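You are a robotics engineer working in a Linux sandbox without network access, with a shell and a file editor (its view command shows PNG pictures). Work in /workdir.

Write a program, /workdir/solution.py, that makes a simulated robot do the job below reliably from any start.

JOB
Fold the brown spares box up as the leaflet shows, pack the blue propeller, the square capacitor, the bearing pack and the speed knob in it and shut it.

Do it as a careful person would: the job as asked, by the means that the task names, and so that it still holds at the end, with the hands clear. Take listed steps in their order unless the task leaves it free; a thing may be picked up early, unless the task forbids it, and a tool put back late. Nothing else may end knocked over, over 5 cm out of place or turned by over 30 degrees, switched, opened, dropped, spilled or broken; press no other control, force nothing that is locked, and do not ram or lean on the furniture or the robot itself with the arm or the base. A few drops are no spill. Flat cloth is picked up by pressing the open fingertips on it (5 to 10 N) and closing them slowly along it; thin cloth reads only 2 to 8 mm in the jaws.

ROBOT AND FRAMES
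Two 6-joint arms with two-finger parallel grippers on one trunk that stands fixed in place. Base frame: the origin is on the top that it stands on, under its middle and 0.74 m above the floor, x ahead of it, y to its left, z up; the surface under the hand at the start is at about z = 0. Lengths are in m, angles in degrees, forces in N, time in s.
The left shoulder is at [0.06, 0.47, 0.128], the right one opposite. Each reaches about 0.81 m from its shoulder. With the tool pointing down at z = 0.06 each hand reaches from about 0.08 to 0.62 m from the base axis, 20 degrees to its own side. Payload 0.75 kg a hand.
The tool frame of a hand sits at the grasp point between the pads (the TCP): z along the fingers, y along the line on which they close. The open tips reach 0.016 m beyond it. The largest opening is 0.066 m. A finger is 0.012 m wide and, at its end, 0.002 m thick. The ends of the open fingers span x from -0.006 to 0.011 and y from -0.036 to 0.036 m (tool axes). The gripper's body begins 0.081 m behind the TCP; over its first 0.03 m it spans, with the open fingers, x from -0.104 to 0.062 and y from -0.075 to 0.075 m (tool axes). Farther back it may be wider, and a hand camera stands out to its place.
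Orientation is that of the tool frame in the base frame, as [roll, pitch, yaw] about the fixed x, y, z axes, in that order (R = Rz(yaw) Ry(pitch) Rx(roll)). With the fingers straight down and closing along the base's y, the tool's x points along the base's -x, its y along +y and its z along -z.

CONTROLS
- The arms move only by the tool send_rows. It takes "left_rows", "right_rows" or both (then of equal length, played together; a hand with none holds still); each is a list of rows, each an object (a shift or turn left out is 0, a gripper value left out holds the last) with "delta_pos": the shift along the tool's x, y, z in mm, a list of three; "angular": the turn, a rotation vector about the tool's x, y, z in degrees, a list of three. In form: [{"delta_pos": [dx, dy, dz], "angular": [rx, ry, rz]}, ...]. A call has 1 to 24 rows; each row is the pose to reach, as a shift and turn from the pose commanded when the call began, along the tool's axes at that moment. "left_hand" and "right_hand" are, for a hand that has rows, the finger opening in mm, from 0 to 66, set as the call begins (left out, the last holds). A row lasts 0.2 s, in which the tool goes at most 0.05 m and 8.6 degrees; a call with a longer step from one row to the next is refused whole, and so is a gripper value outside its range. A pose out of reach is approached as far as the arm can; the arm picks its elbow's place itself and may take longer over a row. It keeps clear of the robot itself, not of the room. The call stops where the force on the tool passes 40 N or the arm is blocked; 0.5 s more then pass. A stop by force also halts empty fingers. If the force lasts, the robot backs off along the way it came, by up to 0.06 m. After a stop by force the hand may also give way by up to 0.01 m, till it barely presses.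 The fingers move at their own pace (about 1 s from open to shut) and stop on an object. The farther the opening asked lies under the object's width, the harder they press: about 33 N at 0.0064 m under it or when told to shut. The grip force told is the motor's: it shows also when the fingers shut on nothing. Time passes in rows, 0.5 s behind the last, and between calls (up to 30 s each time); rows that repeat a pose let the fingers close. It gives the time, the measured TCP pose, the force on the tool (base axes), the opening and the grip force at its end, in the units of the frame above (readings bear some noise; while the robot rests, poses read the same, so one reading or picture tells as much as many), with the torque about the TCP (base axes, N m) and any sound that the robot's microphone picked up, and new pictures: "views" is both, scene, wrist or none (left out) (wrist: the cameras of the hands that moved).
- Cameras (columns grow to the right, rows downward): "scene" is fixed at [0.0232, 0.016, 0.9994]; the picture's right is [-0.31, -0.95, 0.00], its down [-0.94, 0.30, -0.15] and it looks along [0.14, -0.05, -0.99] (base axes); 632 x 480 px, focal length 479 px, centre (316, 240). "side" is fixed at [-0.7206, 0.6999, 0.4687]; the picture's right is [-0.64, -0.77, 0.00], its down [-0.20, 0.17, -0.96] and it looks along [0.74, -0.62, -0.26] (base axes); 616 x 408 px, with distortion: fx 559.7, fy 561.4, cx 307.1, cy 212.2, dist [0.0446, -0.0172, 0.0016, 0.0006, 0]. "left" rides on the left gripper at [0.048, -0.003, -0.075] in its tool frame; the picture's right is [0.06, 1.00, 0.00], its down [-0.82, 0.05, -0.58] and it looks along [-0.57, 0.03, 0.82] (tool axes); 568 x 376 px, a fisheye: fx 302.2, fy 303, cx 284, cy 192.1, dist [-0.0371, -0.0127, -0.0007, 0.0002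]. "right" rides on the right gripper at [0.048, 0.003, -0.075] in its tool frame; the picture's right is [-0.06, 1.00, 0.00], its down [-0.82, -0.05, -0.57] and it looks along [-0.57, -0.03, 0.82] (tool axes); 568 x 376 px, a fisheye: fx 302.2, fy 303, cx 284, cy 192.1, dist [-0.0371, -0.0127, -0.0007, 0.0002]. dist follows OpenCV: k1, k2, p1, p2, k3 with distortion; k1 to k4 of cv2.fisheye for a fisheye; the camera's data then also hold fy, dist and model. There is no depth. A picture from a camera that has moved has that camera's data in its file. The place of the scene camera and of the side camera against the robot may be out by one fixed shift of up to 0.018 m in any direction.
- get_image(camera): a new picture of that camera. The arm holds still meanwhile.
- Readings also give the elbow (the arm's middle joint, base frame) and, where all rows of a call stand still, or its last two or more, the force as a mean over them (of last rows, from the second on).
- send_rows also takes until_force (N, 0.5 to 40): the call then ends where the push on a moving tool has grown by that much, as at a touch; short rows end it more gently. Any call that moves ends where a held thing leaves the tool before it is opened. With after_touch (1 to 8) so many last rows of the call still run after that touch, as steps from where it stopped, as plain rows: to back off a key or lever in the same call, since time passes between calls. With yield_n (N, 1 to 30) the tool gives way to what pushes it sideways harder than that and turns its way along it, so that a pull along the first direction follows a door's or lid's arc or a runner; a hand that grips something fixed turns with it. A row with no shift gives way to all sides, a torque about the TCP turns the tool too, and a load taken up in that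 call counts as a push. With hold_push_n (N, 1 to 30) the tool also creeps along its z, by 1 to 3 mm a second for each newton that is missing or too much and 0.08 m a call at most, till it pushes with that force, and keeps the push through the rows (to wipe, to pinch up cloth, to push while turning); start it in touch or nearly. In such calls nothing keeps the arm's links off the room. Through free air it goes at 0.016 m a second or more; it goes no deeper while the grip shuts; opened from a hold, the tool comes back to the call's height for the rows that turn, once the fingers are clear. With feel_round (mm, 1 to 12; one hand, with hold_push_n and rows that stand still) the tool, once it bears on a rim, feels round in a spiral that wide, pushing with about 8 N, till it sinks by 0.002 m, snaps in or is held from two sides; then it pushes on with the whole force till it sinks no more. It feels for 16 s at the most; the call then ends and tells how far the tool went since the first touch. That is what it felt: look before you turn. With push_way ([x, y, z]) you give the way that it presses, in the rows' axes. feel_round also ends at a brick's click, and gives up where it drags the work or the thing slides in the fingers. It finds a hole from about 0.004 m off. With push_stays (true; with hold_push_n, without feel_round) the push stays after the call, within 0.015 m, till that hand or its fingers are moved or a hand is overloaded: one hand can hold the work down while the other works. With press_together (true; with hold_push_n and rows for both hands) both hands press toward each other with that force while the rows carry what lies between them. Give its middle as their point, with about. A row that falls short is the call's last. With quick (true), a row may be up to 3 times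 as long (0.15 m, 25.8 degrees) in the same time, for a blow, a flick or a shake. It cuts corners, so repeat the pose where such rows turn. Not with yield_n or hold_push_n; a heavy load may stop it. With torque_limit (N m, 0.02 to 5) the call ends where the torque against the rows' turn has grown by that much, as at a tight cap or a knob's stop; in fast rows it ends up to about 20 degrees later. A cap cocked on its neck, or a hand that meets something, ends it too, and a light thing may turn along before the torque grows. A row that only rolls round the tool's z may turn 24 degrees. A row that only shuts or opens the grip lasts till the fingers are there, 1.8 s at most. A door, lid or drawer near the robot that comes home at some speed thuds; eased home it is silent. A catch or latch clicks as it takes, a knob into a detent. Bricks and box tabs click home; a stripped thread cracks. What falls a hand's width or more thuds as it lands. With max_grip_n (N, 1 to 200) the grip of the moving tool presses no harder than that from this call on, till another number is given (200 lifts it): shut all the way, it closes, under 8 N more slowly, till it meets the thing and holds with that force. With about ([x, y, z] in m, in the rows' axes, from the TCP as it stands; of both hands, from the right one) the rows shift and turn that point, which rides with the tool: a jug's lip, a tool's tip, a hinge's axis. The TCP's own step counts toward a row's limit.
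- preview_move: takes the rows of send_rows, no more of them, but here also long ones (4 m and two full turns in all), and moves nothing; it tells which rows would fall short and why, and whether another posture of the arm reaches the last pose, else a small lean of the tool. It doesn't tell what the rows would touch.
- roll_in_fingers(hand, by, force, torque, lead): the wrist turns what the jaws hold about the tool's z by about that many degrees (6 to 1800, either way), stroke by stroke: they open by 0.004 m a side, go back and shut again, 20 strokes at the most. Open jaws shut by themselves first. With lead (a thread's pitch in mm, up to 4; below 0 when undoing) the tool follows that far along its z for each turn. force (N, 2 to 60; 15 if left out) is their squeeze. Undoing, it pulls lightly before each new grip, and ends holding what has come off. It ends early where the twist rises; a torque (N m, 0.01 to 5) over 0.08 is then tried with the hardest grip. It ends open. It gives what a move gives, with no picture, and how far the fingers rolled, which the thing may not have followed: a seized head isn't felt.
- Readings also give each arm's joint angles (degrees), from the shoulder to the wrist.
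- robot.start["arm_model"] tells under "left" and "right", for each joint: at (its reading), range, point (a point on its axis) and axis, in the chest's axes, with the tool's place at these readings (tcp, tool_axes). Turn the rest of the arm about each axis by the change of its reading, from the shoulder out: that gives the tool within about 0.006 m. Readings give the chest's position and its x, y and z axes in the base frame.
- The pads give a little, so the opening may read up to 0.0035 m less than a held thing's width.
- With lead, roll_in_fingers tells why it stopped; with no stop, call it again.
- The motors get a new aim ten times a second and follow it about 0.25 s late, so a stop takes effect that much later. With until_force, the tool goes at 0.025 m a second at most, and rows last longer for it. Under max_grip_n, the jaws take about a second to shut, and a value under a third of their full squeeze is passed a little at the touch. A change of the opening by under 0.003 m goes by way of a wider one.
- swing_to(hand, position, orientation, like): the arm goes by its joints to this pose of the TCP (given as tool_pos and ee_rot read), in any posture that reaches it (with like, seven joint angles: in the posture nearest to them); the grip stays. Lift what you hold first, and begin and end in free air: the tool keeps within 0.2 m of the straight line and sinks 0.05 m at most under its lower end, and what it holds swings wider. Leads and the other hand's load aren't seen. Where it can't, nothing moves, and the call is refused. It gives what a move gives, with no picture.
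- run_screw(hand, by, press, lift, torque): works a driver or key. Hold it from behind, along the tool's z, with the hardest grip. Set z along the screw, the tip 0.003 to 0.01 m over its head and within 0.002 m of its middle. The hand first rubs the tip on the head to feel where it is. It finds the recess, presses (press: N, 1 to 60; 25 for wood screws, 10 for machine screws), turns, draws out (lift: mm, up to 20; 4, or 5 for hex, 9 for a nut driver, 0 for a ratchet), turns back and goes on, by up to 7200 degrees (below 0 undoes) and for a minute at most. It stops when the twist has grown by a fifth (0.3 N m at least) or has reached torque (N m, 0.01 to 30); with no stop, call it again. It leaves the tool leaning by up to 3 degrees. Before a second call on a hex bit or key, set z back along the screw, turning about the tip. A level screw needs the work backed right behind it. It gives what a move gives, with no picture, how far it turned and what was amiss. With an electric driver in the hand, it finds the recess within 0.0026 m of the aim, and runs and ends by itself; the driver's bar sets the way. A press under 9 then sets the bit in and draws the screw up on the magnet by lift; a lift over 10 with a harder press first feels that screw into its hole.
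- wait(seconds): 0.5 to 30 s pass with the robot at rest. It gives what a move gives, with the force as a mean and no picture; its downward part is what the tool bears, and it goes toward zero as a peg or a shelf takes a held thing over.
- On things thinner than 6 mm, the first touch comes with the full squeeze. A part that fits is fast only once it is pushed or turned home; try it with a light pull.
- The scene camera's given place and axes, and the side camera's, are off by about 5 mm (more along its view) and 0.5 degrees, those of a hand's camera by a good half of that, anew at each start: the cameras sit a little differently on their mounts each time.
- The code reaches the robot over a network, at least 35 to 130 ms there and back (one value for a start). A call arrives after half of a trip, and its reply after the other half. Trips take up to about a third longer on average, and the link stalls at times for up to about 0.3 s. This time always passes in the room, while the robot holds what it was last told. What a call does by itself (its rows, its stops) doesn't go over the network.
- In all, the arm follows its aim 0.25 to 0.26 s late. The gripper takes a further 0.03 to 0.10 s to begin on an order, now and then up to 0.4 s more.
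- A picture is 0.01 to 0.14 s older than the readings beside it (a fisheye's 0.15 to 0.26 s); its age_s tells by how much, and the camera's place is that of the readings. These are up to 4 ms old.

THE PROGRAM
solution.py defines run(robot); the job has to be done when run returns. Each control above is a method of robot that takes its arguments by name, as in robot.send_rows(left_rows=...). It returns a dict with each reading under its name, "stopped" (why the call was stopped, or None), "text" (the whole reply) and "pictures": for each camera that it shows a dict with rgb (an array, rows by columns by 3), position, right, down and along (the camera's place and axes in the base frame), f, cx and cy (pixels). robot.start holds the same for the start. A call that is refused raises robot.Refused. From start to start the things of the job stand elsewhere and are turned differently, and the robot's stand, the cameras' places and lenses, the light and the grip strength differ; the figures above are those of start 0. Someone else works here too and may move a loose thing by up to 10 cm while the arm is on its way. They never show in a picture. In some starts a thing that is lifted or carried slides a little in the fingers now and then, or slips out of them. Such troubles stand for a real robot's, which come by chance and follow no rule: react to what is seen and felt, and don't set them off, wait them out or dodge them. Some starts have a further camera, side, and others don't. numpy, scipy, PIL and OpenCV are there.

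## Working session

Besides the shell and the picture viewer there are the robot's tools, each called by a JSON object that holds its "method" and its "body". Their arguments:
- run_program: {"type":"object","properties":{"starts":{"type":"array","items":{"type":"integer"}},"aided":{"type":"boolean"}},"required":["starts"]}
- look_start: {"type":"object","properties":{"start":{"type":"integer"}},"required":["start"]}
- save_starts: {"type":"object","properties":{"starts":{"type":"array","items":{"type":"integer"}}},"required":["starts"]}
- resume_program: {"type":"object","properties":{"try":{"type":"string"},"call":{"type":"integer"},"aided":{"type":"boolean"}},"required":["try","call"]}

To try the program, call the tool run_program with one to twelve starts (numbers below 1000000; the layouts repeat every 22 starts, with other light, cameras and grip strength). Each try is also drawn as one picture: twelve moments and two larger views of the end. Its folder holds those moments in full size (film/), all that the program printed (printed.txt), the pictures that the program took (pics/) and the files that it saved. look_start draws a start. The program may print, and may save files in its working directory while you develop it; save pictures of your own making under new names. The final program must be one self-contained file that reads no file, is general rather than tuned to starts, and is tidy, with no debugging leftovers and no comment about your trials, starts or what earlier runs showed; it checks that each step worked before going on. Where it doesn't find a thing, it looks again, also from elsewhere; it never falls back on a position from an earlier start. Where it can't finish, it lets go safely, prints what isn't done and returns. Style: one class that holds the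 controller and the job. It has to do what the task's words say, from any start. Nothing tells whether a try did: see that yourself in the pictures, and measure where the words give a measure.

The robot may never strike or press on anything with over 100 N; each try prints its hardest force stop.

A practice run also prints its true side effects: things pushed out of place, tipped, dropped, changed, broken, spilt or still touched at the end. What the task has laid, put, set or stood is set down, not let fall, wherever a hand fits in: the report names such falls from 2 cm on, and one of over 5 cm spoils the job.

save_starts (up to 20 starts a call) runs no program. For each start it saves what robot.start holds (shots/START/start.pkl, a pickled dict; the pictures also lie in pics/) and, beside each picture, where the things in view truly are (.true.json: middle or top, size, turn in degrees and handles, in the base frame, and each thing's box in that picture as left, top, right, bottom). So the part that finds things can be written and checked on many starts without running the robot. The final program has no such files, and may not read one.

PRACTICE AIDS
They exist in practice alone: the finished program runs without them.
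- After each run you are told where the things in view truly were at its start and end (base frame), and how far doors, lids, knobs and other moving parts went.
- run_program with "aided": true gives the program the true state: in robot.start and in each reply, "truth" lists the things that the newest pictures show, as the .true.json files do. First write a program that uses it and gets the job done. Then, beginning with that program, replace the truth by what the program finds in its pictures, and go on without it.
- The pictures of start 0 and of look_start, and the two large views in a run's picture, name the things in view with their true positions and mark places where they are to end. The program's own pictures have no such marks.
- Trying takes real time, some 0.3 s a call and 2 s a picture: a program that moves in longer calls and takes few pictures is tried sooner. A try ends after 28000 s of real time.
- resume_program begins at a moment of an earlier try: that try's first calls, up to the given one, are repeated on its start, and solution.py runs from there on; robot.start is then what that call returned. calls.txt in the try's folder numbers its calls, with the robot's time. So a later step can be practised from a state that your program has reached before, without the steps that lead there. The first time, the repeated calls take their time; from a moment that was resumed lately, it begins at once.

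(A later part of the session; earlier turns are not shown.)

View /workdir/view/a.png

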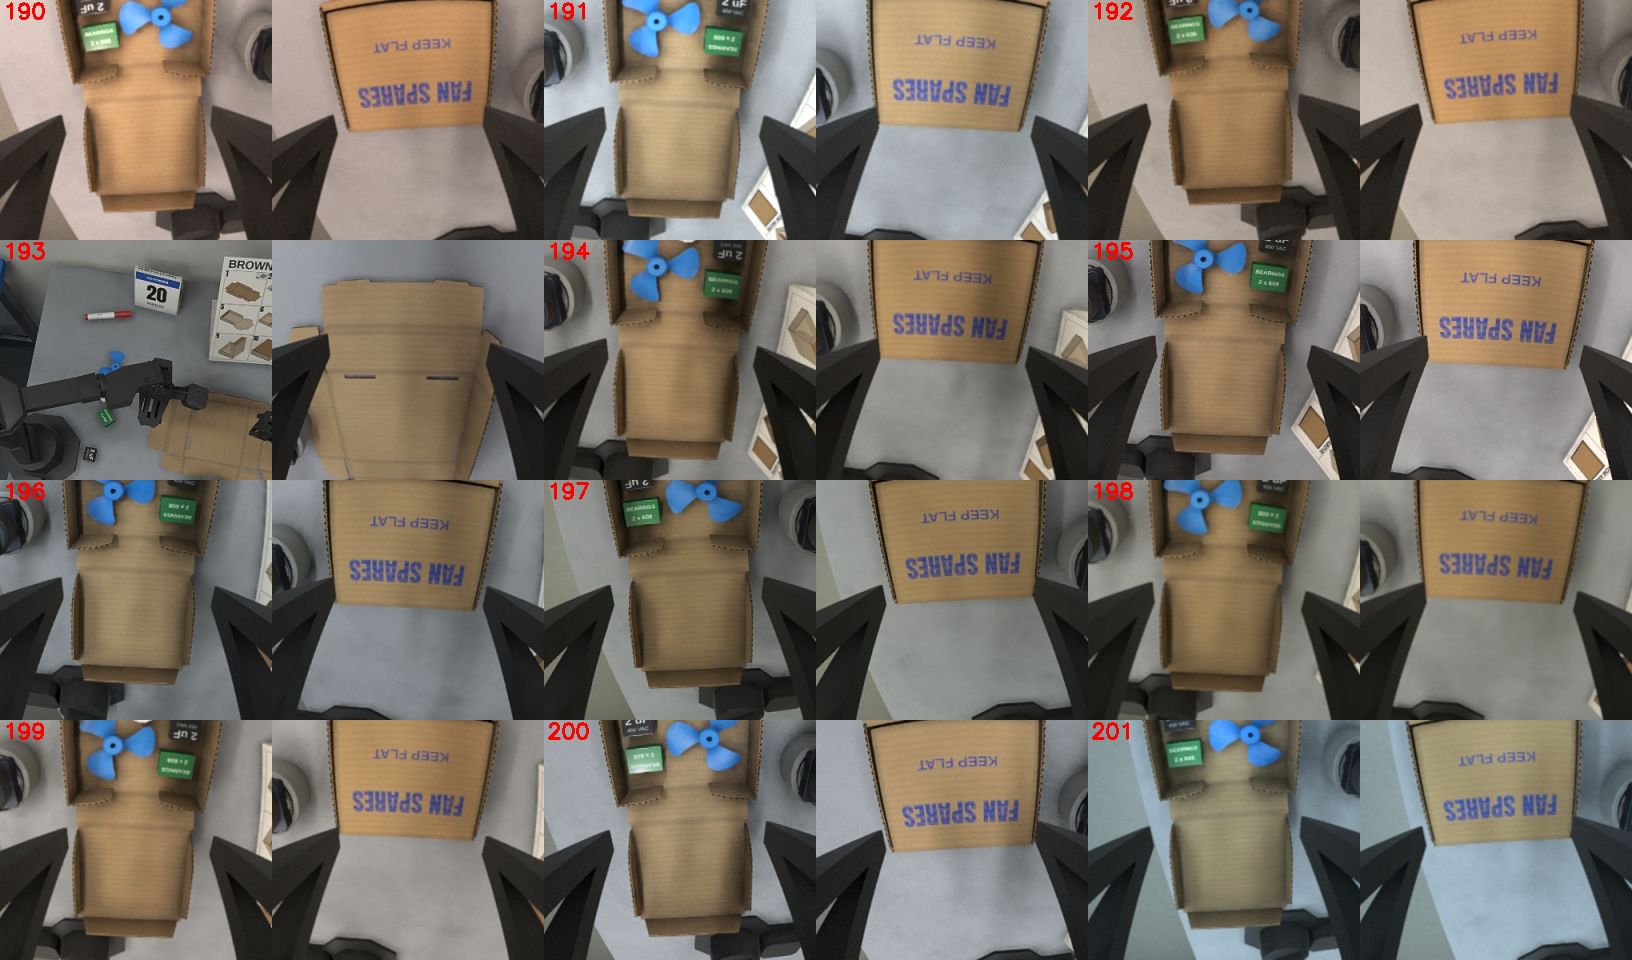

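```bash
cd /workdir; sed -n 1,330p solution.py
```

```text
"""Folds the spares box, packs the four spares in it and shuts it.

Lengths are in mm, angles in degrees, forces in N.  The bench frame is the robot's base frame,
mirrored in y if need be so that the front of the box faces -y.  The arm on that side is the front
hand, the other one the back hand.  The box frame lies under the middle of the box's floor, with y
toward the lid; FAR and NEAR are its +x and -x sides.

A crease that is held for some seconds keeps about 0.6 of its angle, so panels are folded well past
the angle at which they are to stay.
"""
import contextlib
import itertools
import re

import cv2
import numpy as np
from scipy.ndimage import map_coordinates
from scipy.spatial.transform import Rotation

X, Y, Z = np.eye(3)
NO_FORCE = np.zeros(3)
HANDS = ("left", "right")
FAR, NEAR = 1, -1
BACK, FRONT = 1, -1

# The arms' soft joints: lag from friction (degrees), sag (degrees per N m), stiffness (N m per radian).
JOINTS = [0, 1, 3, 4, 5, 6]
LAG = np.array([0.33, 0.17, 0.45, 0.155, 0.125, 0.30])
LAG_PER_LOAD = np.array([0, 0.07, 0, 0, 0, 0])
SAG_PER_LOAD = np.array([0, 0.142, 0.14, 0, 0.4, 0])
STIFFNESS = np.array([64., 230, 200, 100, 140, 10])

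# Tool frame: the point between the fingertips, and points that bound the rest of the gripper.
TIP = np.array([3.3, 0, 16.6])
HULL = np.array([(x, y, z) for z in (-81, -140) for x, reach in ((-104, 22), (-65, 22), (-28, 72), (30, 72), (62, 15))
                 for y in np.linspace(-reach, reach, 5)])


def both_halves(half):
    return half + [(-x, y) for x, y in reversed(half)]


def blank_panels():
    """The flat blank: for each panel its parent, a point on its crease, the crease's axis and its outline."""
    panels = {
        "floor": (None, (0, 0), X, both_halves([(86.5, -79.2), (86.5, 79.1)])),
        "front": ("floor", (0, -79.2), -X, both_halves([(88, -127.1), (88, -79.2)])),
        "rim": ("front", (0, -127.1), -X, both_halves([(84.9, -133.8), (84.9, -127.1)])),
        "inner": ("rim", (0, -133.8), -X, both_halves([(28, -179.3), (31, -181.6), (64, -181.6), (67, -179.3),
                                                       (80.7, -179.3), (83.5, -133.8)])),
        "back": ("floor", (0, 79.1), X, both_halves([(88, 79.1), (88, 127.1)])),
        "lid": ("back", (0, 127.1), X, both_halves([(81.7, 127.1), (81.7, 275)])),
        "flap": ("lid", (0, 275), X, both_halves([(77, 275), (65, 315)]))}
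    for d in (FAR, NEAR):
        side = [(86.5, -75.7), (134.7, -75.7), (134.7, 75.7), (86.5, 75.7)]
        wing = [(81.7, 134), (96, 141), (110, 158), (121.5, 178), (121.5, 255), (81.7, 267)]
        panels["side", d] = ("floor", (d * 86.5, 0), -d * Y, np.multiply(side, (d, 1)))
        panels["wing", d] = ("lid", (d * 81.7, 0), -d * Y, np.multiply(wing, (d, 1)))
        for e, end in ((FRONT, 134.8), (BACK, 131.5)):
            ear = [(90, 75.7), (132.5, 75.7), (132.5, end - 19.7), (121.5, end), (90, end)]
            panels["ear", d, e] = (("side", d), (0, e * 75.7), e * X, np.multiply(ear, (d, e)))
    return panels


def unit(v):
    v = np.asarray(v, float)
    return v / (np.linalg.norm(v, axis=-1, keepdims=True) + 1e-12)


def rot(axis, degrees):
    x, y, z = axis
    k = np.array([[0, -z, y], [z, 0, -x], [-y, x, 0]])
    a = np.radians(degrees)
    return np.eye(3) + np.sin(a) * k + (1 - np.cos(a)) * k @ k


def pose(p=(0, 0, 0), r=np.eye(3)):
    m = np.eye(4)
    m[:3, :3], m[:3, 3] = r, p
    return m


def lying(x, y, yaw):
    return pose([x, y, 0], rot(Z, yaw))


def inv(m):
    return pose(-m[:3, :3].T @ m[:3, 3], m[:3, :3].T)


def at(m, points):
    return np.asarray(points) @ m[:3, :3].T + m[:3, 3]


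def hinge(point, axis, degrees):
    r = rot(axis, degrees)
    return pose(point - r @ point, r)


def arc(point, axis, start, end, m):
    """The poses through which m passes as it turns about a hinge."""
    angles = np.linspace(start, end, int(np.ceil(abs(end - start) / 6)) + 1)[1:]
    return [hinge(point, axis, a) @ m for a in angles]


def twist(x):
    return pose(x[:3], Rotation.from_rotvec(x[3:6], degrees=True).as_matrix())


def turn_of(m):
    return Rotation.from_matrix(m[:3, :3]).as_rotvec(degrees=True)


def squared(columns):
    u, _, v = np.linalg.svd(np.array(columns).T)
    return u @ v


def blend(a, b, t):
    r = a[:3, :3] @ Rotation.from_rotvec(t * turn_of(inv(a) @ b), degrees=True).as_matrix()
    return pose((1 - t) * a[:3, 3] + t * b[:3, 3], r)


def hand(p, yaw=90, lean=0, finger=0, tilt=0):
    """The tool pose that puts a fingertip at p.

    At yaw 0 the jaws close along y; lean lays the wrist toward -y and tilt toward +x; finger is the
    tip's distance from the middle of the jaws.
    """
    r = rot(Y, tilt) @ rot(X, lean) @ rot(Z, yaw) @ np.diag([-1., 1, -1])
    return pose(p - r @ (TIP + finger * Y), r)


def drawn_back(m, distance):
    return m @ pose(-distance * Z)


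def along_outline(outline, step=5):
    """Points along a closed outline and its direction at each; the direction is zero at the corners."""
    points, ways = [], []
    for a, b in zip(np.array(outline), np.roll(outline, -1, 0)):
        for t in np.linspace(0, 1, max(1, int(np.linalg.norm(b - a) / step)), endpoint=False):
            points.append([*(a + t * (b - a)), 0])
            ways.append([*unit(b - a) * (t > 0), 0])
    return np.array(points), np.array(ways)


def spun(part, times):
    return np.vstack([np.array(part) @ rot(Z, 360 * k / times)[:2, :2].T for k in range(times)])


def fill(image, outline, value=1):
    return cv2.fillPoly(image, [np.int32(np.round(16 * outline[:, :2]))], value, shift=4)


PANELS = blank_panels()
EDGES = {name: along_outline(panel[3]) for name, panel in PANELS.items()}
WORK_PLACE = np.array([185., -40, 4])
LID_PLACES = {NEAR: np.array([188., -28, 1]), FAR: np.array([172., -28, 14])}
FINGER_ROOM = both_halves([(70, -215), (145, -160), (145, 0)])

# Each spare: its outline, the turn after which it looks the same, the ways across it in which the jaws can
# close (direction, width), how much wider they open for it, its place in the box (x, y, yaw), the yaw at which
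# the hand has room there, the scores from which a match in a picture is likely and beyond doubt, and its
# outlines when it stands on an edge.
BLADE = [(12, -6), (21, -10), (31, -18), (41, -23), (48, -19), (53, -6), (53, 6), (48, 19), (41, 23), (31, 18),
         (21, 10), (12, 6), (6.5, 11.3)]
SPARES = {
    "blue propeller": dict(outline=spun(BLADE, 3), radius=54, period=120, across=[(a, 26) for a in (30, 90, 150)],
                           play=15, goal=(-31, 4, 0), hand=30, likely=0.85, sure=1.25, edges=[]),
    "square capacitor": dict(outline=spun([(19, -15), (19, 15)], 2), radius=24, period=180, across=[(90, 30), (0, 38)],
                             play=23, goal=(53, -22, 0), hand=0, likely=1.05, sure=1.3,
                             edges=[spun([(18, -10), (18, 10)], 2)]),
    "bearing pack": dict(outline=spun([(22.5, -17), (22.5, 17)], 2), radius=28, period=180, across=[(90, 34), (0, 45)],
                         play=15, goal=(50, 27, 0), hand=0, likely=0.85, sure=1.3, edges=[]),
    "speed knob": dict(outline=spun([(17, 0)], 24), radius=17, period=5, across=[(a, 34) for a in range(0, 180, 30)],
                       play=15, goal=(1, -43, 0), hand=90, likely=1.05, sure=1.5, edges=[])}
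SPARE_HEIGHT = 18
GRASP_HEIGHT = 8
SETTING_TIME = 8
ABOVE_LID = hand([0, 230, 270], 0, -20)

# The part of the bench that is searched, as a grid of points.
CELL = 1.5
BENCH = np.dstack(np.meshgrid(np.arange(-180, 540, CELL), np.arange(-660, 660, CELL), [0.]))


def distance_to(point):
    return np.linalg.norm(BENCH[..., :2] - point[:2], axis=2)


class Trouble(Exception):
    """A step did not go as planned."""


class OutOfReach(Trouble):
    """The arm could not get to a pose."""


class BoxPacker:
    def __init__(self, robot):
        self.robot = robot
        self.reply = robot.start
        self.build_arms(1)
        self.offset = {h: np.zeros(6) for h in HANDS}
        self.mount = {name: np.zeros(6) for name in (*HANDS, "scene")}
        self.grey = {name: self.grey_of(robot.start["pictures"][name]["rgb"]) for name in self.mount}
        self.aim, self.sent, self.lag, self.push = {}, {}, {}, {}
        for h in HANDS:
            self.take_over(h)
        self.place = WORK_PLACE.copy()
        self.fold = {name: np.zeros(1) for name in PANELS}
        self.spares = {}
        self.print_shows = True
        self.bare = np.zeros(BENCH.shape[:2], bool)
        self.bench_end = self.card_edges(WORK_PLACE)[0][..., 0].max()
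        self.album = []
        self.clicked = False

    # ------------------------------------------------------------------ the arms' model

    def build_arms(self, sign):
        """Sets up the bench frame, with y multiplied by sign, and both arms' kinematics in it."""
        start = self.robot.start
        self.mirror = np.diag([1., sign, 1, 1])
        self.back, self.front = HANDS[::sign]
        chest = self.mirror @ pose(1000 * np.array(start["chest position"]), squared(start["chest axes"]))
        self.arm = {}
        for h in HANDS:
            m = start["arm_model"][h]
            self.arm[h] = dict(at=np.array(m["at"])[JOINTS], range=np.array(m["range"])[JOINTS],
                               point=at(chest, 1000 * np.array(m["point"])[JOINTS]),
                               axis=sign * unit(np.array(m["axis"])[JOINTS]) @ chest[:3, :3].T,
                               tool=chest @ pose(1000 * np.array(m["tcp"]), squared(m["tool_axes"])) @ self.mirror)

    def mirrored(self, m):
        return self.mirror @ m @ self.mirror

    def chain(self, h, q):
        """The tool's pose, and a point on each joint's axis and its direction."""
        arm, m, points, ways = self.arm[h], np.eye(4), [], []
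        for point, axis, angle in zip(arm["point"], arm["axis"], q - arm["at"]):
            points.append(at(m, point))
            ways.append(m[:3, :3] @ axis)
            m = m @ hinge(point, axis, angle)
        return m @ arm["tool"], np.array(points), np.array(ways)

    def solve(self, h, goal, q):
        q = np.array(q, float)
        for _ in range(50):
            m, points, ways = self.chain(h, q)
            miss = np.r_[(goal[:3, 3] - m[:3, 3]) / 1000, np.radians(turn_of(goal @ inv(m)))]
            if abs(miss).max() < 2e-5:
                break
            jac = np.vstack([np.cross(ways, m[:3, 3] - points).T / 1000, ways.T])
            step = np.degrees(np.linalg.solve(jac.T @ jac + 1e-6 * np.eye(6), jac.T @ miss))
            q += step * min(1, 15 / abs(step).max())
        return q

    def posture(self, h, goal, near):
        """The joint readings, close to those given, at which the tool truly is at goal; None if there are none."""
        q = self.solve(h, goal, near + self.offset[h])
        reached = np.linalg.norm(self.chain(h, q)[0][:3, 3] - goal[:3, 3]) < 0.5
        q -= self.offset[h]
        low, high = self.arm[h]["range"].T
        return q if reached and (q > low + 1.5).all() and (q < high - 1.5).all() else None

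    def natural_posture(self, h, goal):
        out = at(goal, -200 * Z) - self.arm[h]["point"][1]
        bearing = np.degrees(np.arctan2(out[1], out[0])) * self.arm[h]["axis"][0][2]
        roll = turn_of(inv(self.chain(h, np.array([bearing, 10, 80, 0, 90, 0]))[0]) @ goal)[2]
        return self.posture(h, goal, np.array([bearing, 10, 80, 0, 90, roll * self.arm[h]["axis"][0][2]]))

    def is_handy(self, h, goal):
        """Whether the arm reaches goal with room to its own shoulder and to the mast."""
        body = np.vstack([at(goal, HULL), at(goal, TIP)])
        if (not 215 < np.linalg.norm(at(goal, -200 * Z) - self.arm[h]["point"][1]) < 585
                or np.hypot(body[:, 0], body[:, 1]).min() < 50):
            return False
        q = self.natural_posture(h, goal)
        return q is not None and abs(q[5]) < 165 and 15 < q[4] < 121

    def read_pose(self, h):
        r = Rotation.from_euler("xyz", self.reply[h + "_ee_rot"], degrees=True).as_matrix()
        return self.mirrored(pose(1000 * np.array(self.reply[h + "_tool_pos"]), r))

    def read_joints(self, h):
        return self.solve(h, self.read_pose(h), np.array(self.reply[h + "_joint angles"])[JOINTS])

    def opening(self, h):
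        return 1000 * self.reply[h + "_width"]

    def tool(self, h):
        """Where the tool is."""
        return self.chain(h, self.read_joints(h) + self.offset[h])[0]

    def goal(self, h):
        """Where the tool is meant to be."""
        return self.chain(h, self.aim[h] + self.offset[h])[0]

    def command(self, h, q, lag=0, push=NO_FORCE):
        """The base-frame pose to command so that the soft joints come to rest at q, pushing with a force."""
        m, points, ways = self.chain(h, q)
        masses = (((points[1] + points[2]) / 2, 0.8, 1), ((points[2] + points[4]) / 2, 0.75, 2),
                  (at(m, [-10, 0, -125]), 0.9, 5))
        load = -0.00981 * sum(kg * np.cross(ways, p - points)[:, 2] * (np.arange(6) <= last) for p, kg, last in masses)
        press = np.degrees(np.cross(ways, at(m, TIP) - points) @ (push + Z) / 1000 / STIFFNESS)
        return self.mirrored(self.chain(h, q + lag * (LAG + LAG_PER_LOAD * abs(load)) - SAG_PER_LOAD * load + press)[0])

    # ------------------------------------------------------------------ moving

    def call(self, control, **arguments):
        try:
            self.reply = getattr(self.robot, control)(**arguments)
        except self.robot.Refused as refusal:
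            raise Trouble(f"a move was refused ({refusal})") from refusal
        self.clicked |= "click" in self.reply["text"]

    def take_over(self, h):
        """Goes on from where the arm has stopped."""
        self.aim[h], self.lag[h], self.push[h] = self.read_joints(h), np.zeros(6), NO_FORCE
        self.sent[h] = self.command(h, self.aim[h])

    def anchor(self, h):
        """Rows are relative, and stops and grips shift the pose that they start from; this makes it a known one."""
        with contextlib.suppress(Trouble):
            self.call("swing_to", hand=h, position=(self.sent[h][:3, 3] / 1000).tolist(),
                      orientation=Rotation.from_matrix(self.sent[h][:3, :3]).as_euler("xyz", degrees=True).tolist(),
                      like=np.insert(self.aim[h], 2, 0).tolist())
```

```bash
cd /workdir; sed -n 330,760p solution.py
```

```text
    def plan_rows(self, h, poses, push):
        q, lag, sent, rows = self.aim[h], self.lag[h], self.sent[h], []
        for i, m in enumerate(poses):
            new = self.posture(h, m, q)
            if new is None:
                raise OutOfReach(f"the {h} hand cannot reach its pose")
            q, lag = new, np.clip(lag + (new - q) / 0.1, -1, 1)
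            force = self.push[h] + (push - self.push[h]) * min(1, (i + 1) / 3)
            wanted = self.command(h, q, lag, force)
            sent = blend(sent, wanted, 8.4 / max(8.4, np.linalg.norm(turn_of(inv(sent) @ wanted))))
            rows.append((sent, q, lag, force))
        return rows

    def move(self, paths, speed=150, spin=35, grip=None, push=None, hold=0, carrying=None):
        """Takes hands along paths of bench-frame poses.

        grip and push give openings and lasting forces by hand; carrying names a thing that must stay in the fingers.
        """
        grip, push = grip or {}, push or {}
        paths = {h: [self.goal(h), *np.reshape(paths.get(h, self.goal(h)), (-1, 4, 4))] for h in {*paths, *grip, *push}}
        poses = {h: [] for h in paths}
        for legs in zip(*(zip(path, path[1:]) for path in paths.values())):
            seconds = max(max(np.linalg.norm(a[:3, 3] - b[:3, 3]) / speed, np.linalg.norm(turn_of(inv(a) @ b)) / spin)
                          for a, b in legs)
            count = max(1, int(np.ceil(seconds / 0.2 - 0.05)))
            for h, (a, b) in zip(paths, legs):
                poses[h] += [blend(a, b, (k + 1) / count) for k in range(count)]
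        rows = {h: self.plan_rows(h, p + p[-1:] * max(hold, 3 - len(p) if push else 0), push.get(h, self.push[h]))
                for h, p in poses.items()}
        self.play(rows, grip, carrying)

    def as_rows(self, h, commands):
        steps = [inv(self.sent[h]) @ m for m in commands]
        return [{"delta_pos": step[:3, 3].tolist(), "angular": turn_of(step).tolist()} for step in steps]

    def play(self, rows, grip, carrying):
        while any(rows.values()):
            arguments = {h + "_hand": float(np.clip(width, 0, 66)) for h, width in grip.items()}
            for h in rows:
                arguments[h + "_rows"] = self.as_rows(h, [row[0] for row in rows[h][:24]])
            self.call("send_rows", **arguments)
            for h in rows:
                self.sent[h], self.aim[h], self.lag[h], self.push[h] = rows[h][:24][-1]
            stop = self.reply["stopped"] or ""
            slipped = "left the tool" in stop
            if slipped and not carrying:
                rows = self.rows_left(rows, int(re.search(r"row (\d+)", stop + " row 24")[1]))
            elif stop or "out of reach" in self.reply["text"]:
                for h in HANDS:
                    self.take_over(h)
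                if not stop:
                    raise OutOfReach("a pose was out of reach")
                raise Trouble(f"the {carrying} has slipped out" if slipped else stop)
            else:
                rows, grip = {h: rows[h][24:] for h in rows}, {}

    def rows_left(self, rows, done):
        """The rows that remain after a stop, led into from where the stop has left both hands."""
        count, left = max(map(len, rows.values())), {}
        for h in HANDS:
            rest = rows.get(h, [(self.sent[h], self.aim[h], self.lag[h], self.push[h])] * count)[min(done, count - 1):]
            self.take_over(h)
            left[h] = [(blend(self.sent[h], rest[0][0], t), *rest[0][1:]) for t in (0.25, 0.5, 0.75)] + rest
        return left

    @property
    def box(self):
        return lying(*self.place)

    def go(self, h, path=None, grip=None, push=None, **options):
        """Moves one hand; the path and the force are in the box frame."""
        self.move({h: self.goal(h) if path is None else self.box @ path}, grip=None if grip is None else {h: grip},
                  push=None if push is None else {h: self.box[:3, :3] @ push}, **options)

    def here(self, h):
        return inv(self.box) @ self.goal(h)

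    def tip(self, h):
        return at(inv(self.box) @ self.tool(h), TIP)

    def pause(self, seconds):
        self.call("wait", seconds=seconds)

    def rise(self, h, height=70):
        """Eases off any push, then goes straight up."""
        m = self.here(h)
        way, easing = max(0, height - at(m, TIP)[2]), 4 * self.push[h].any()
        if way > 1 or easing:
            self.go(h, [m] * easing + [pose(way * Z) @ m], push=NO_FORCE)

    def route(self, h, start, goal):
        """The way from a posture to a bench-frame pose, round the arm's own shoulder and changing height evenly."""
        end = self.natural_posture(h, goal)
        if end is None:
            raise OutOfReach(f"the {h} hand cannot reach its pose")
        postures = np.linspace(start, end, 2 + int(abs(end - start).max() / 20))
        path = np.array([self.chain(h, q + self.offset[h])[0] for q in postures])
        heights = np.array([at(m, TIP)[2] for m in path])
        path[:, 2, 3] += np.linspace(heights[0], heights[-1], len(path)) - heights
        return path[1:]

    def can_travel(self, h, *goals):
        """Whether the goals are handy, and the robot foresees no clash with its own body on the way through them."""
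        if not all(self.is_handy(h, goal) for goal in goals):
            return False
        q, commands = self.aim[h], []
        for goal in goals:
            for m in self.route(h, q, goal):
                q = self.posture(h, m, q)
                if q is None:
                    return False
                commands.append(self.command(h, q))
        try:
            return "fall short" not in self.robot.preview_move(**{h + "_rows": self.as_rows(h, commands)})["text"]
        except self.robot.Refused:
            return False

    def travel(self, h, goal, **options):
        self.move({h: self.route(h, self.aim[h], goal)}, **options)
        self.anchor(h)

    def let_go(self, h):
        """Frees a hand from whatever it was doing and takes it up, as far as that is possible."""
        for motion in (lambda: self.go(h, push=NO_FORCE, grip=self.opening(h) + 14, hold=3),
                       lambda: self.go(h, drawn_back(self.here(h), 45), speed=60),
                       lambda: self.rise(h, 110), lambda: self.anchor(h)):
            with contextlib.suppress(Trouble):
                motion()

    def persist(self, attempt, failure, tries=4):
        """Repeats attempt(number of the try) until it tells of success."""
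        for number in range(tries):
            try:
                if attempt(number):
                    return
            except Trouble as trouble:
                print(f"Trying again, because {trouble}.")
                for h in HANDS:
                    self.let_go(h)
        raise Trouble(failure)

    def from_foot(self, point):
        """The level way from the front arm's foot to a point."""
        return (point - self.arm[self.front]["point"][0]) * [1, 1, 0]

    def leave_shoulder(self):
        """Takes the front hand out from beside its own shoulder, so that it has room to turn."""
        m = self.goal(self.front)
        out = self.from_foot(at(m, TIP))
        if np.linalg.norm(out) < 160:
            self.move({self.front: pose(200 * unit(out) - out) @ m})

    def stand_by(self, h):
        end = FRONT if h == self.front else BACK
        self.rise(h, 150)
        self.travel(h, hand([265, 420 * end, 190], 0), speed=200)

    def stand_back(self):
        for h in HANDS:
            self.stand_by(h)

    # ------------------------------------------------------------------ seeing

    @staticmethod
    def grey_of(rgb):
        """The tint in which a camera shows grey things."""
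        pixels = cv2.blur(np.float32(rgb), (5, 5)).reshape(-1, 3)
        light = pixels.mean(1)
        grey = (light > 25) & (np.ptp(pixels, axis=1) < 0.34 * light)
        return np.median(pixels[grey] / light[grey, None], 0)

    def picture(self, name):
        view = dict(self.robot.get_image(camera=name)["pictures"][name], name=name, place=self.place)
        seat = self.mirror @ pose(1000 * np.array(view["position"]), squared([view[k] for k in ("right", "down", "along")]))
        if name in HANDS:
            view.update(joints=self.read_joints(name), opening=self.opening(name))
            seat = inv(self.read_pose(name)) @ seat
        return self.develop(dict(view, seat=seat))

    def develop(self, view):
        """Adds colour channels to a view; "card" is 1 on card, -1 off it and 0 where a gripper may hide it."""
        red, green, blue = cv2.split(cv2.GaussianBlur(np.float32(view["rgb"] / self.grey[view["name"]]), (0, 0), 0.8))
        light = red + green + blue
        warm = (red - blue) / (light + 10)
        dark = light < 0.5 * np.percentile(light, 75)
        card = np.clip((warm - 0.075) / 0.035, -1, 1)
        card[(card < 0) & (dark | (warm < -0.08))] = 0
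        return dict(view, light=light, warm=warm, green=(green - red) / (light + 10), dark=dark, card=card)

    def camera(self, view):
        name = view["name"]
        m = view["seat"] @ twist(self.mount[name])
        return self.chain(name, view["joints"] + self.offset[name])[0] @ m if name in HANDS else m

    def pixels(self, view, points):
        """Where bench-frame points show in a picture."""
        x, y, z = np.moveaxis(at(inv(self.camera(view)), points), -1, 0)
        k = view.get("dist", np.zeros(5))
        if view.get("model") == "fisheye":
            r = np.hypot(x, y) + 1e-9
            t = np.minimum(np.arctan2(r, z), 1.45)
            s = t * np.polyval([*k[3::-1], 1], t * t) / r
            a, b = x * s, y * s
        else:
            a, b = x / z, y / z
            r2 = a * a + b * b
            s = np.polyval([k[4], k[1], k[0], 1], r2)
            a, b = (a * s + 2 * k[2] * a * b + k[3] * (r2 + 2 * a * a), b * s + 2 * k[3] * a * b + k[2] * (r2 + 2 * b * b))
        return np.stack([view["f"] * a + view["cx"], view.get("fy", view["f"]) * b + view["cy"]], -1)

    def from_above(self, view, image, grid):
        """An image of a view resampled on a grid of points; NaN outside the picture and behind the fingers."""
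        top = cv2.remap(np.float32(image), np.float32(self.pixels(view, grid)), None, cv2.INTER_LINEAR, borderValue=np.nan)
        if view["name"] in HANDS:
            x, y, z = np.moveaxis(at(inv(self.camera(view)), grid) @ view["seat"][:3, :3].T, -1, 0)
            top[((x < -0.38 * z) & (45 * abs(y) > (8 - view["opening"] / 2) * x)) | (np.hypot(x, y) > 1.2 * z)] = np.nan
        return top

    @staticmethod
    def match(evidence, grid, outlines, yaws, margin):
        """The score (2 at best) and the x, y and yaw at which a shape has most evidence inside and least around it."""
        evidence = cv2.GaussianBlur(np.nan_to_num(evidence), (0, 0), 1.0)
        reach = int((max(np.linalg.norm(o, axis=1).max() for o in outlines) + margin) / CELL) + 2
        best = (-np.inf, None)
        for yaw in yaws:
            inside = np.zeros((2 * reach + 1,) * 2, np.uint8)
            for outline in outlines:
                fill(inside, outline @ rot(Z, yaw)[:2, :2].T / CELL + reach)
            around = (cv2.distanceTransform(1 - inside, cv2.DIST_L2, 5) < margin / CELL) & (inside == 0)
            scores = cv2.filter2D(evidence, -1, inside / inside.sum() - around / around.sum(), borderType=cv2.BORDER_CONSTANT)
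            if scores.max() > best[0]:
                best = (scores.max(), np.array([*grid.reshape(-1, 3)[scores.argmax(), :2], yaw]))
        return best

    def panel(self, name, **angles):
        """Takes points of the flat blank to where they are in the box frame, at the known or the given angles."""
        parent, point, axis, _ = PANELS[name]
        if parent is None:
            return np.eye(4)
        return self.panel(parent, **angles) @ hinge([*point, 1.5], axis, angles.get(name, self.angle(name)))

    def angle(self, name):
        return self.fold[name][0]

    def card_edges(self, place):
        """Points along every panel's edge, on its outer and on its inner face, and the edge's direction."""
        frames = [lying(*place) @ self.panel(name) for name in EDGES]
        faces = [np.vstack([at(m, p + z * Z) for m, (p, _) in zip(frames, EDGES.values())]) for z in (0, 3)]
        return np.array(faces), np.vstack([way @ m[:3, :3].T for m, (_, way) in zip(frames, EDGES.values())])

    def silhouette(self, view):
        mask = np.zeros(view["card"].shape, np.uint8)
        for face in self.pixels(view, self.card_edges(view["place"])[0]):
            for outline in np.split(face, np.cumsum([len(p) for p, _ in EDGES.values()])[:-1]):
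                fill(mask, outline)
        return mask

    def find_edges(self, view, reach):
        """Pairs points on the model's silhouette with card edges within reach pixels of them."""
        faces, ways = self.card_edges(view["place"])
        uv, mask = self.pixels(view, faces), self.silhouette(view)
        across = unit(self.pixels(view, faces[0] + ways) - uv[0])[:, ::-1] * [1, -1]
        index, normal = np.tile(np.arange(len(ways)), 2), np.vstack([across, -across])
        face = (uv[:, index] * normal).sum(-1).argmax(0)
        start = uv[face, index]

        def probe(image, steps, order):
            spots = start[:, None] + np.array(steps)[:, None] * normal[:, None]
            return map_coordinates(np.float32(image), [spots[..., 1], spots[..., 0]], order=order, cval=np.nan)

        keep = (probe(mask, [-4, -2, 2, 4, 7], 0) == [1, 1, 0, 0, 0]).all(1)
        index, normal, face, start = index[keep], normal[keep], face[keep], start[keep]
        steps = np.arange(-reach - 4, reach + 5)
        warm, card = probe(np.clip(view["warm"], -0.02, 0.17), steps, 1), probe(view["card"], steps, 1)
        drop = np.nan_to_num(warm[:, 3:-5] - warm[:, 5:-3])
        good = (card[:, :-8] > 0.3) & (card[:, 8:] < -0.5) & (drop > 0.015)
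        k = (drop * good * (1 - 0.5 * (steps[4:-4] / reach) ** 2))[:, 1:-1].argmax(1) + 1
        before, peak, after = (drop[np.arange(len(k)), k + j] for j in (-1, 0, 1))
        shift = k - reach + np.clip(0.5 * (after - before) / np.maximum(2 * peak - before - after, 1e-6), -1, 1)
        keep = good[np.arange(len(k)), k]
        return face[keep], index[keep], (start + shift[:, None] * normal)[keep], normal[keep]

    def fit(self, views, unknowns, reaches):
        """Adjusts arrays in place, each given with its spread, until the model's edges lie on the pictures'.

        Returns the share of the edges that then fit, for each view.
        """
        slots = [(array, i) for array, _ in unknowns for i in range(len(array))]
        spread = np.concatenate([np.broadcast_to(s, len(array)) for array, s in unknowns])
        moved = np.zeros(len(slots))

        def misses():
            faces = {key: self.card_edges(place)[0] for key, place in {id(v["place"]): v["place"] for v in views}.items()}
            return [((found - self.pixels(v, faces[id(v["place"])][face, index])) * normal).sum(1)
                    for v, (face, index, found, normal) in zip(views, pairs)]

        for reach in reaches:
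            pairs = [self.find_edges(v, reach if v["name"] in HANDS else max(3, reach // 2)) for v in views]
            miss, slopes = np.concatenate(misses()), []
            for array, i in slots:
                array[i] += 0.01
                slopes.append((miss - np.concatenate(misses())) / 0.01)
                array[i] -= 0.01
            jac, step = np.array(slopes).T, np.zeros(len(slots))
            for scale in (reach, reach / 2, reach / 4, reach / 6):
                weight = 0.1 / (1 + ((miss - jac @ step) / max(scale, 1)) ** 2)
                step = np.linalg.solve(jac.T @ (jac * weight[:, None]) + np.diag(spread ** -2.),
                                       jac.T @ (weight * miss) - moved / spread ** 2)
            for (array, i), change in zip(slots, step):
                array[i] += change
            moved += step
        return np.array([(abs(m) < 2.5).sum() / (len(m) + 5) for m in misses()])

    def survey(self, h, *creases):
        """Measures where the box is, and the angles of creases, each given as (panel, expected, least, most)."""
        self.go(h, hold=2)
        views = [self.picture(h), self.picture("scene")]
        for name, expected, _, _ in creases:
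            self.fold[name][0] = expected
        for reaches in ((16, 10, 6), (70, 50, 30, 16, 10)):
            self.fit(views, [(self.place, [20, 20, 8])], reaches)
            for name, expected, least, most in creases:
                def cover(angle):
                    self.fold[name][0] = angle
                    return sum((v["card"] * self.silhouette(v)).sum() for v in views) - 4 * abs(angle - expected)

                self.fold[name][0] = max([expected, *range(least, most + 1, 4)], key=cover)
            unknowns = [(self.place, [20, 20, 8]), *((self.fold[crease[0]], 6) for crease in creases)]
            if self.fit(views, unknowns, (16, 10, 6, 4)).min() > 0.6:
                return
        raise Trouble("the box does not look as it should")

    def look_from(self, h, point, distance, attitudes):
        """Aims a hand's camera at a point in the first handy attitude (yaw, lean, tilt); None if there is none."""
        for yaw, lean, tilt in attitudes:
            m = hand(point, yaw, lean, 0, tilt) @ pose(TIP - [48, 0, -75] - distance * unit([-0.4, 0, 1]))
            if self.sprawl(m) < 150 and self.can_travel(h, m):
                with contextlib.suppress(OutOfReach):
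                    self.travel(h, m, grip={h: 66}, hold=3)
                    return self.picture(h)
        return None

    @staticmethod
    def sprawl(m):
        """How far the gripper sticks out toward the things that stand along the long sides of the bench."""
        body = at(m, np.vstack([HULL, TIP]))
        return (abs(body[:, 0] - 150) - 0.7 * body[:, 2]).max()

    # ------------------------------------------------------------------ getting ready

    def find_blank(self):
        """Finds the flat blank in the scene picture, with the arms out of the way."""
        self.stand_back()
        for _ in range(3):
            view = self.picture("scene")
            score, place = self.match(self.from_above(view, view["card"], BENCH), BENCH,
                                      [np.array(p[3]) for p in PANELS.values()], range(-180, 180, 4), 25)
            if score > 0.9:
                self.place = view["place"] = place
                self.fit([view], [(place, 20)], (20, 12, 6))
                return view
        raise Trouble("the flat box is not in sight")

    def calibrate(self, attitudes):
        """Finds the blank, and from pictures of it the errors of the joint readings and of the cameras' mounts."""
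        for _ in range(3):
            views = [self.find_blank()]
            for h, end in ((self.front, FRONT), (self.back, BACK)):
                for yaw, lean, tilt, out, distance in attitudes:
                    point = np.clip(at(self.box, [0, 40 + end * out, 0]), [130, -200, 0], [220, 30 + 100 * (end + 1), 0])
                    views.append(self.look_from(h, point, distance, [(-end * yaw, -end * (lean + more), tilt * share)
                                                                     for more, share in ((0, 1), (12, 0.5), (25, 0))]))
                self.stand_by(h)
            views = [v for v in views if v]
            places = {id(v["place"]): v["place"] for v in self.album + views}
            unknowns = [*((place, 30) for place in places.values()), (self.mount["scene"], [15] * 3 + [0.6] * 3)]
            for h in HANDS:
                unknowns += [(self.offset[h], 2), (self.mount[h], [2] * 3 + [0.3] * 3)]
            before = [array.copy() for array, _ in unknowns]
            shares = self.fit(self.album + views, unknowns, (60, 45, 30, 20, 12, 8, 5, 4))
            if np.percentile(shares[-len(views):], 20) > 0.6:
                self.album += views
                self.place = self.place.copy()
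                return
            for (array, _), old in zip(unknowns, before):
                array[:] = old
        raise Trouble("the pictures of the flat box do not agree")

    def get_bearings(self):
        for h in HANDS:
            self.anchor(h)
        self.find_blank()
        if abs(self.place[2]) > 90:
            self.build_arms(-1)
        self.calibrate([(0, 0, 20, 130, 300), (45, 25, -15, 90, 290), (90, -10, 0, 150, 280), (140, 25, 10, 90, 290),
                        (75, 15, 25, 110, 320)])

    # ------------------------------------------------------------------ the spares

    def spot(self, view, names, around, reach):
        """The best match for each named spare within reach of a point; also notes where the bench is bare."""
        low = np.maximum(0, (around[:2] - reach - BENCH[0, 0, :2]) / CELL).astype(int)
        window = np.s_[low[1]:low[1] + int(2 * reach / CELL), low[0]:low[0] + int(2 * reach / CELL)]
        grid = BENCH[window] + 11 * Z
        light, warm, green = (self.from_above(view, view[k], grid) for k in ("light", "warm", "green"))
        grey = (abs(warm) < 0.06) & (abs(green) < 0.04)
        light = light / np.median(np.append(light[grey & (self.from_above(view, view["dark"], grid) < 0.5)], 400))
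        unprinted = cv2.morphologyEx(np.nan_to_num(light, nan=1), cv2.MORPH_OPEN, np.ones((9, 9), np.uint8))
        printed = cv2.dilate(cv2.blur(1 - unprinted / np.fmax(light, unprinted + 0.01), (9, 9)), np.ones((21, 21), np.uint8))
        printed = np.maximum(printed, not self.print_shows)
        nearby = cv2.medianBlur(np.uint8(100 * np.where(grey, np.clip(unprinted, 0.1, 2), 1.1)), 71) / 100
        neutral = (0.08 - np.maximum(abs(warm), abs(green))) / 0.02
        signs = {"blue propeller": (-warm - 0.12) / 0.05,
                 "bearing pack": np.minimum(green - 0.06, green + warm - 0.01) / 0.03,
                 "square capacitor": np.min([(0.62 - unprinted / nearby) / 0.1, (printed - 0.15) / 0.1, neutral], 0),
                 "speed knob": np.minimum((light - 1.15) / 0.08, neutral)}
        self.bare[window] |= grey & (light > 0.65) & (light < 1.25)
        found = {}
        for name in names:
            sign = np.nan_to_num(np.clip(signs[name], -1, 1))
            sign = cv2.morphologyEx(np.float32(sign), cv2.MORPH_CLOSE, np.ones((5, 5), np.uint8))
            faces = [SPARES[name]["outline"], *([] if self.print_shows else SPARES[name]["edges"])]
            found[name] = max((self.match(sign, grid, [face], range(0, SPARES[name]["period"], 5), 8) for face in faces),
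                              key=lambda f: f[0])
        return found

    def look_down(self, point, distance, slant=0):
        tilts = sorted((0, -15, 15, -28, 28), key=lambda tilt: abs(tilt - slant))
        attitudes = [(yaw, lean, tilt) for lean in (-10, 5, 20, -30) for tilt in tilts for yaw in (90, 45, 135)]
        return self.look_from(self.front, np.array([*point[:2], 0]), distance, attitudes)
```

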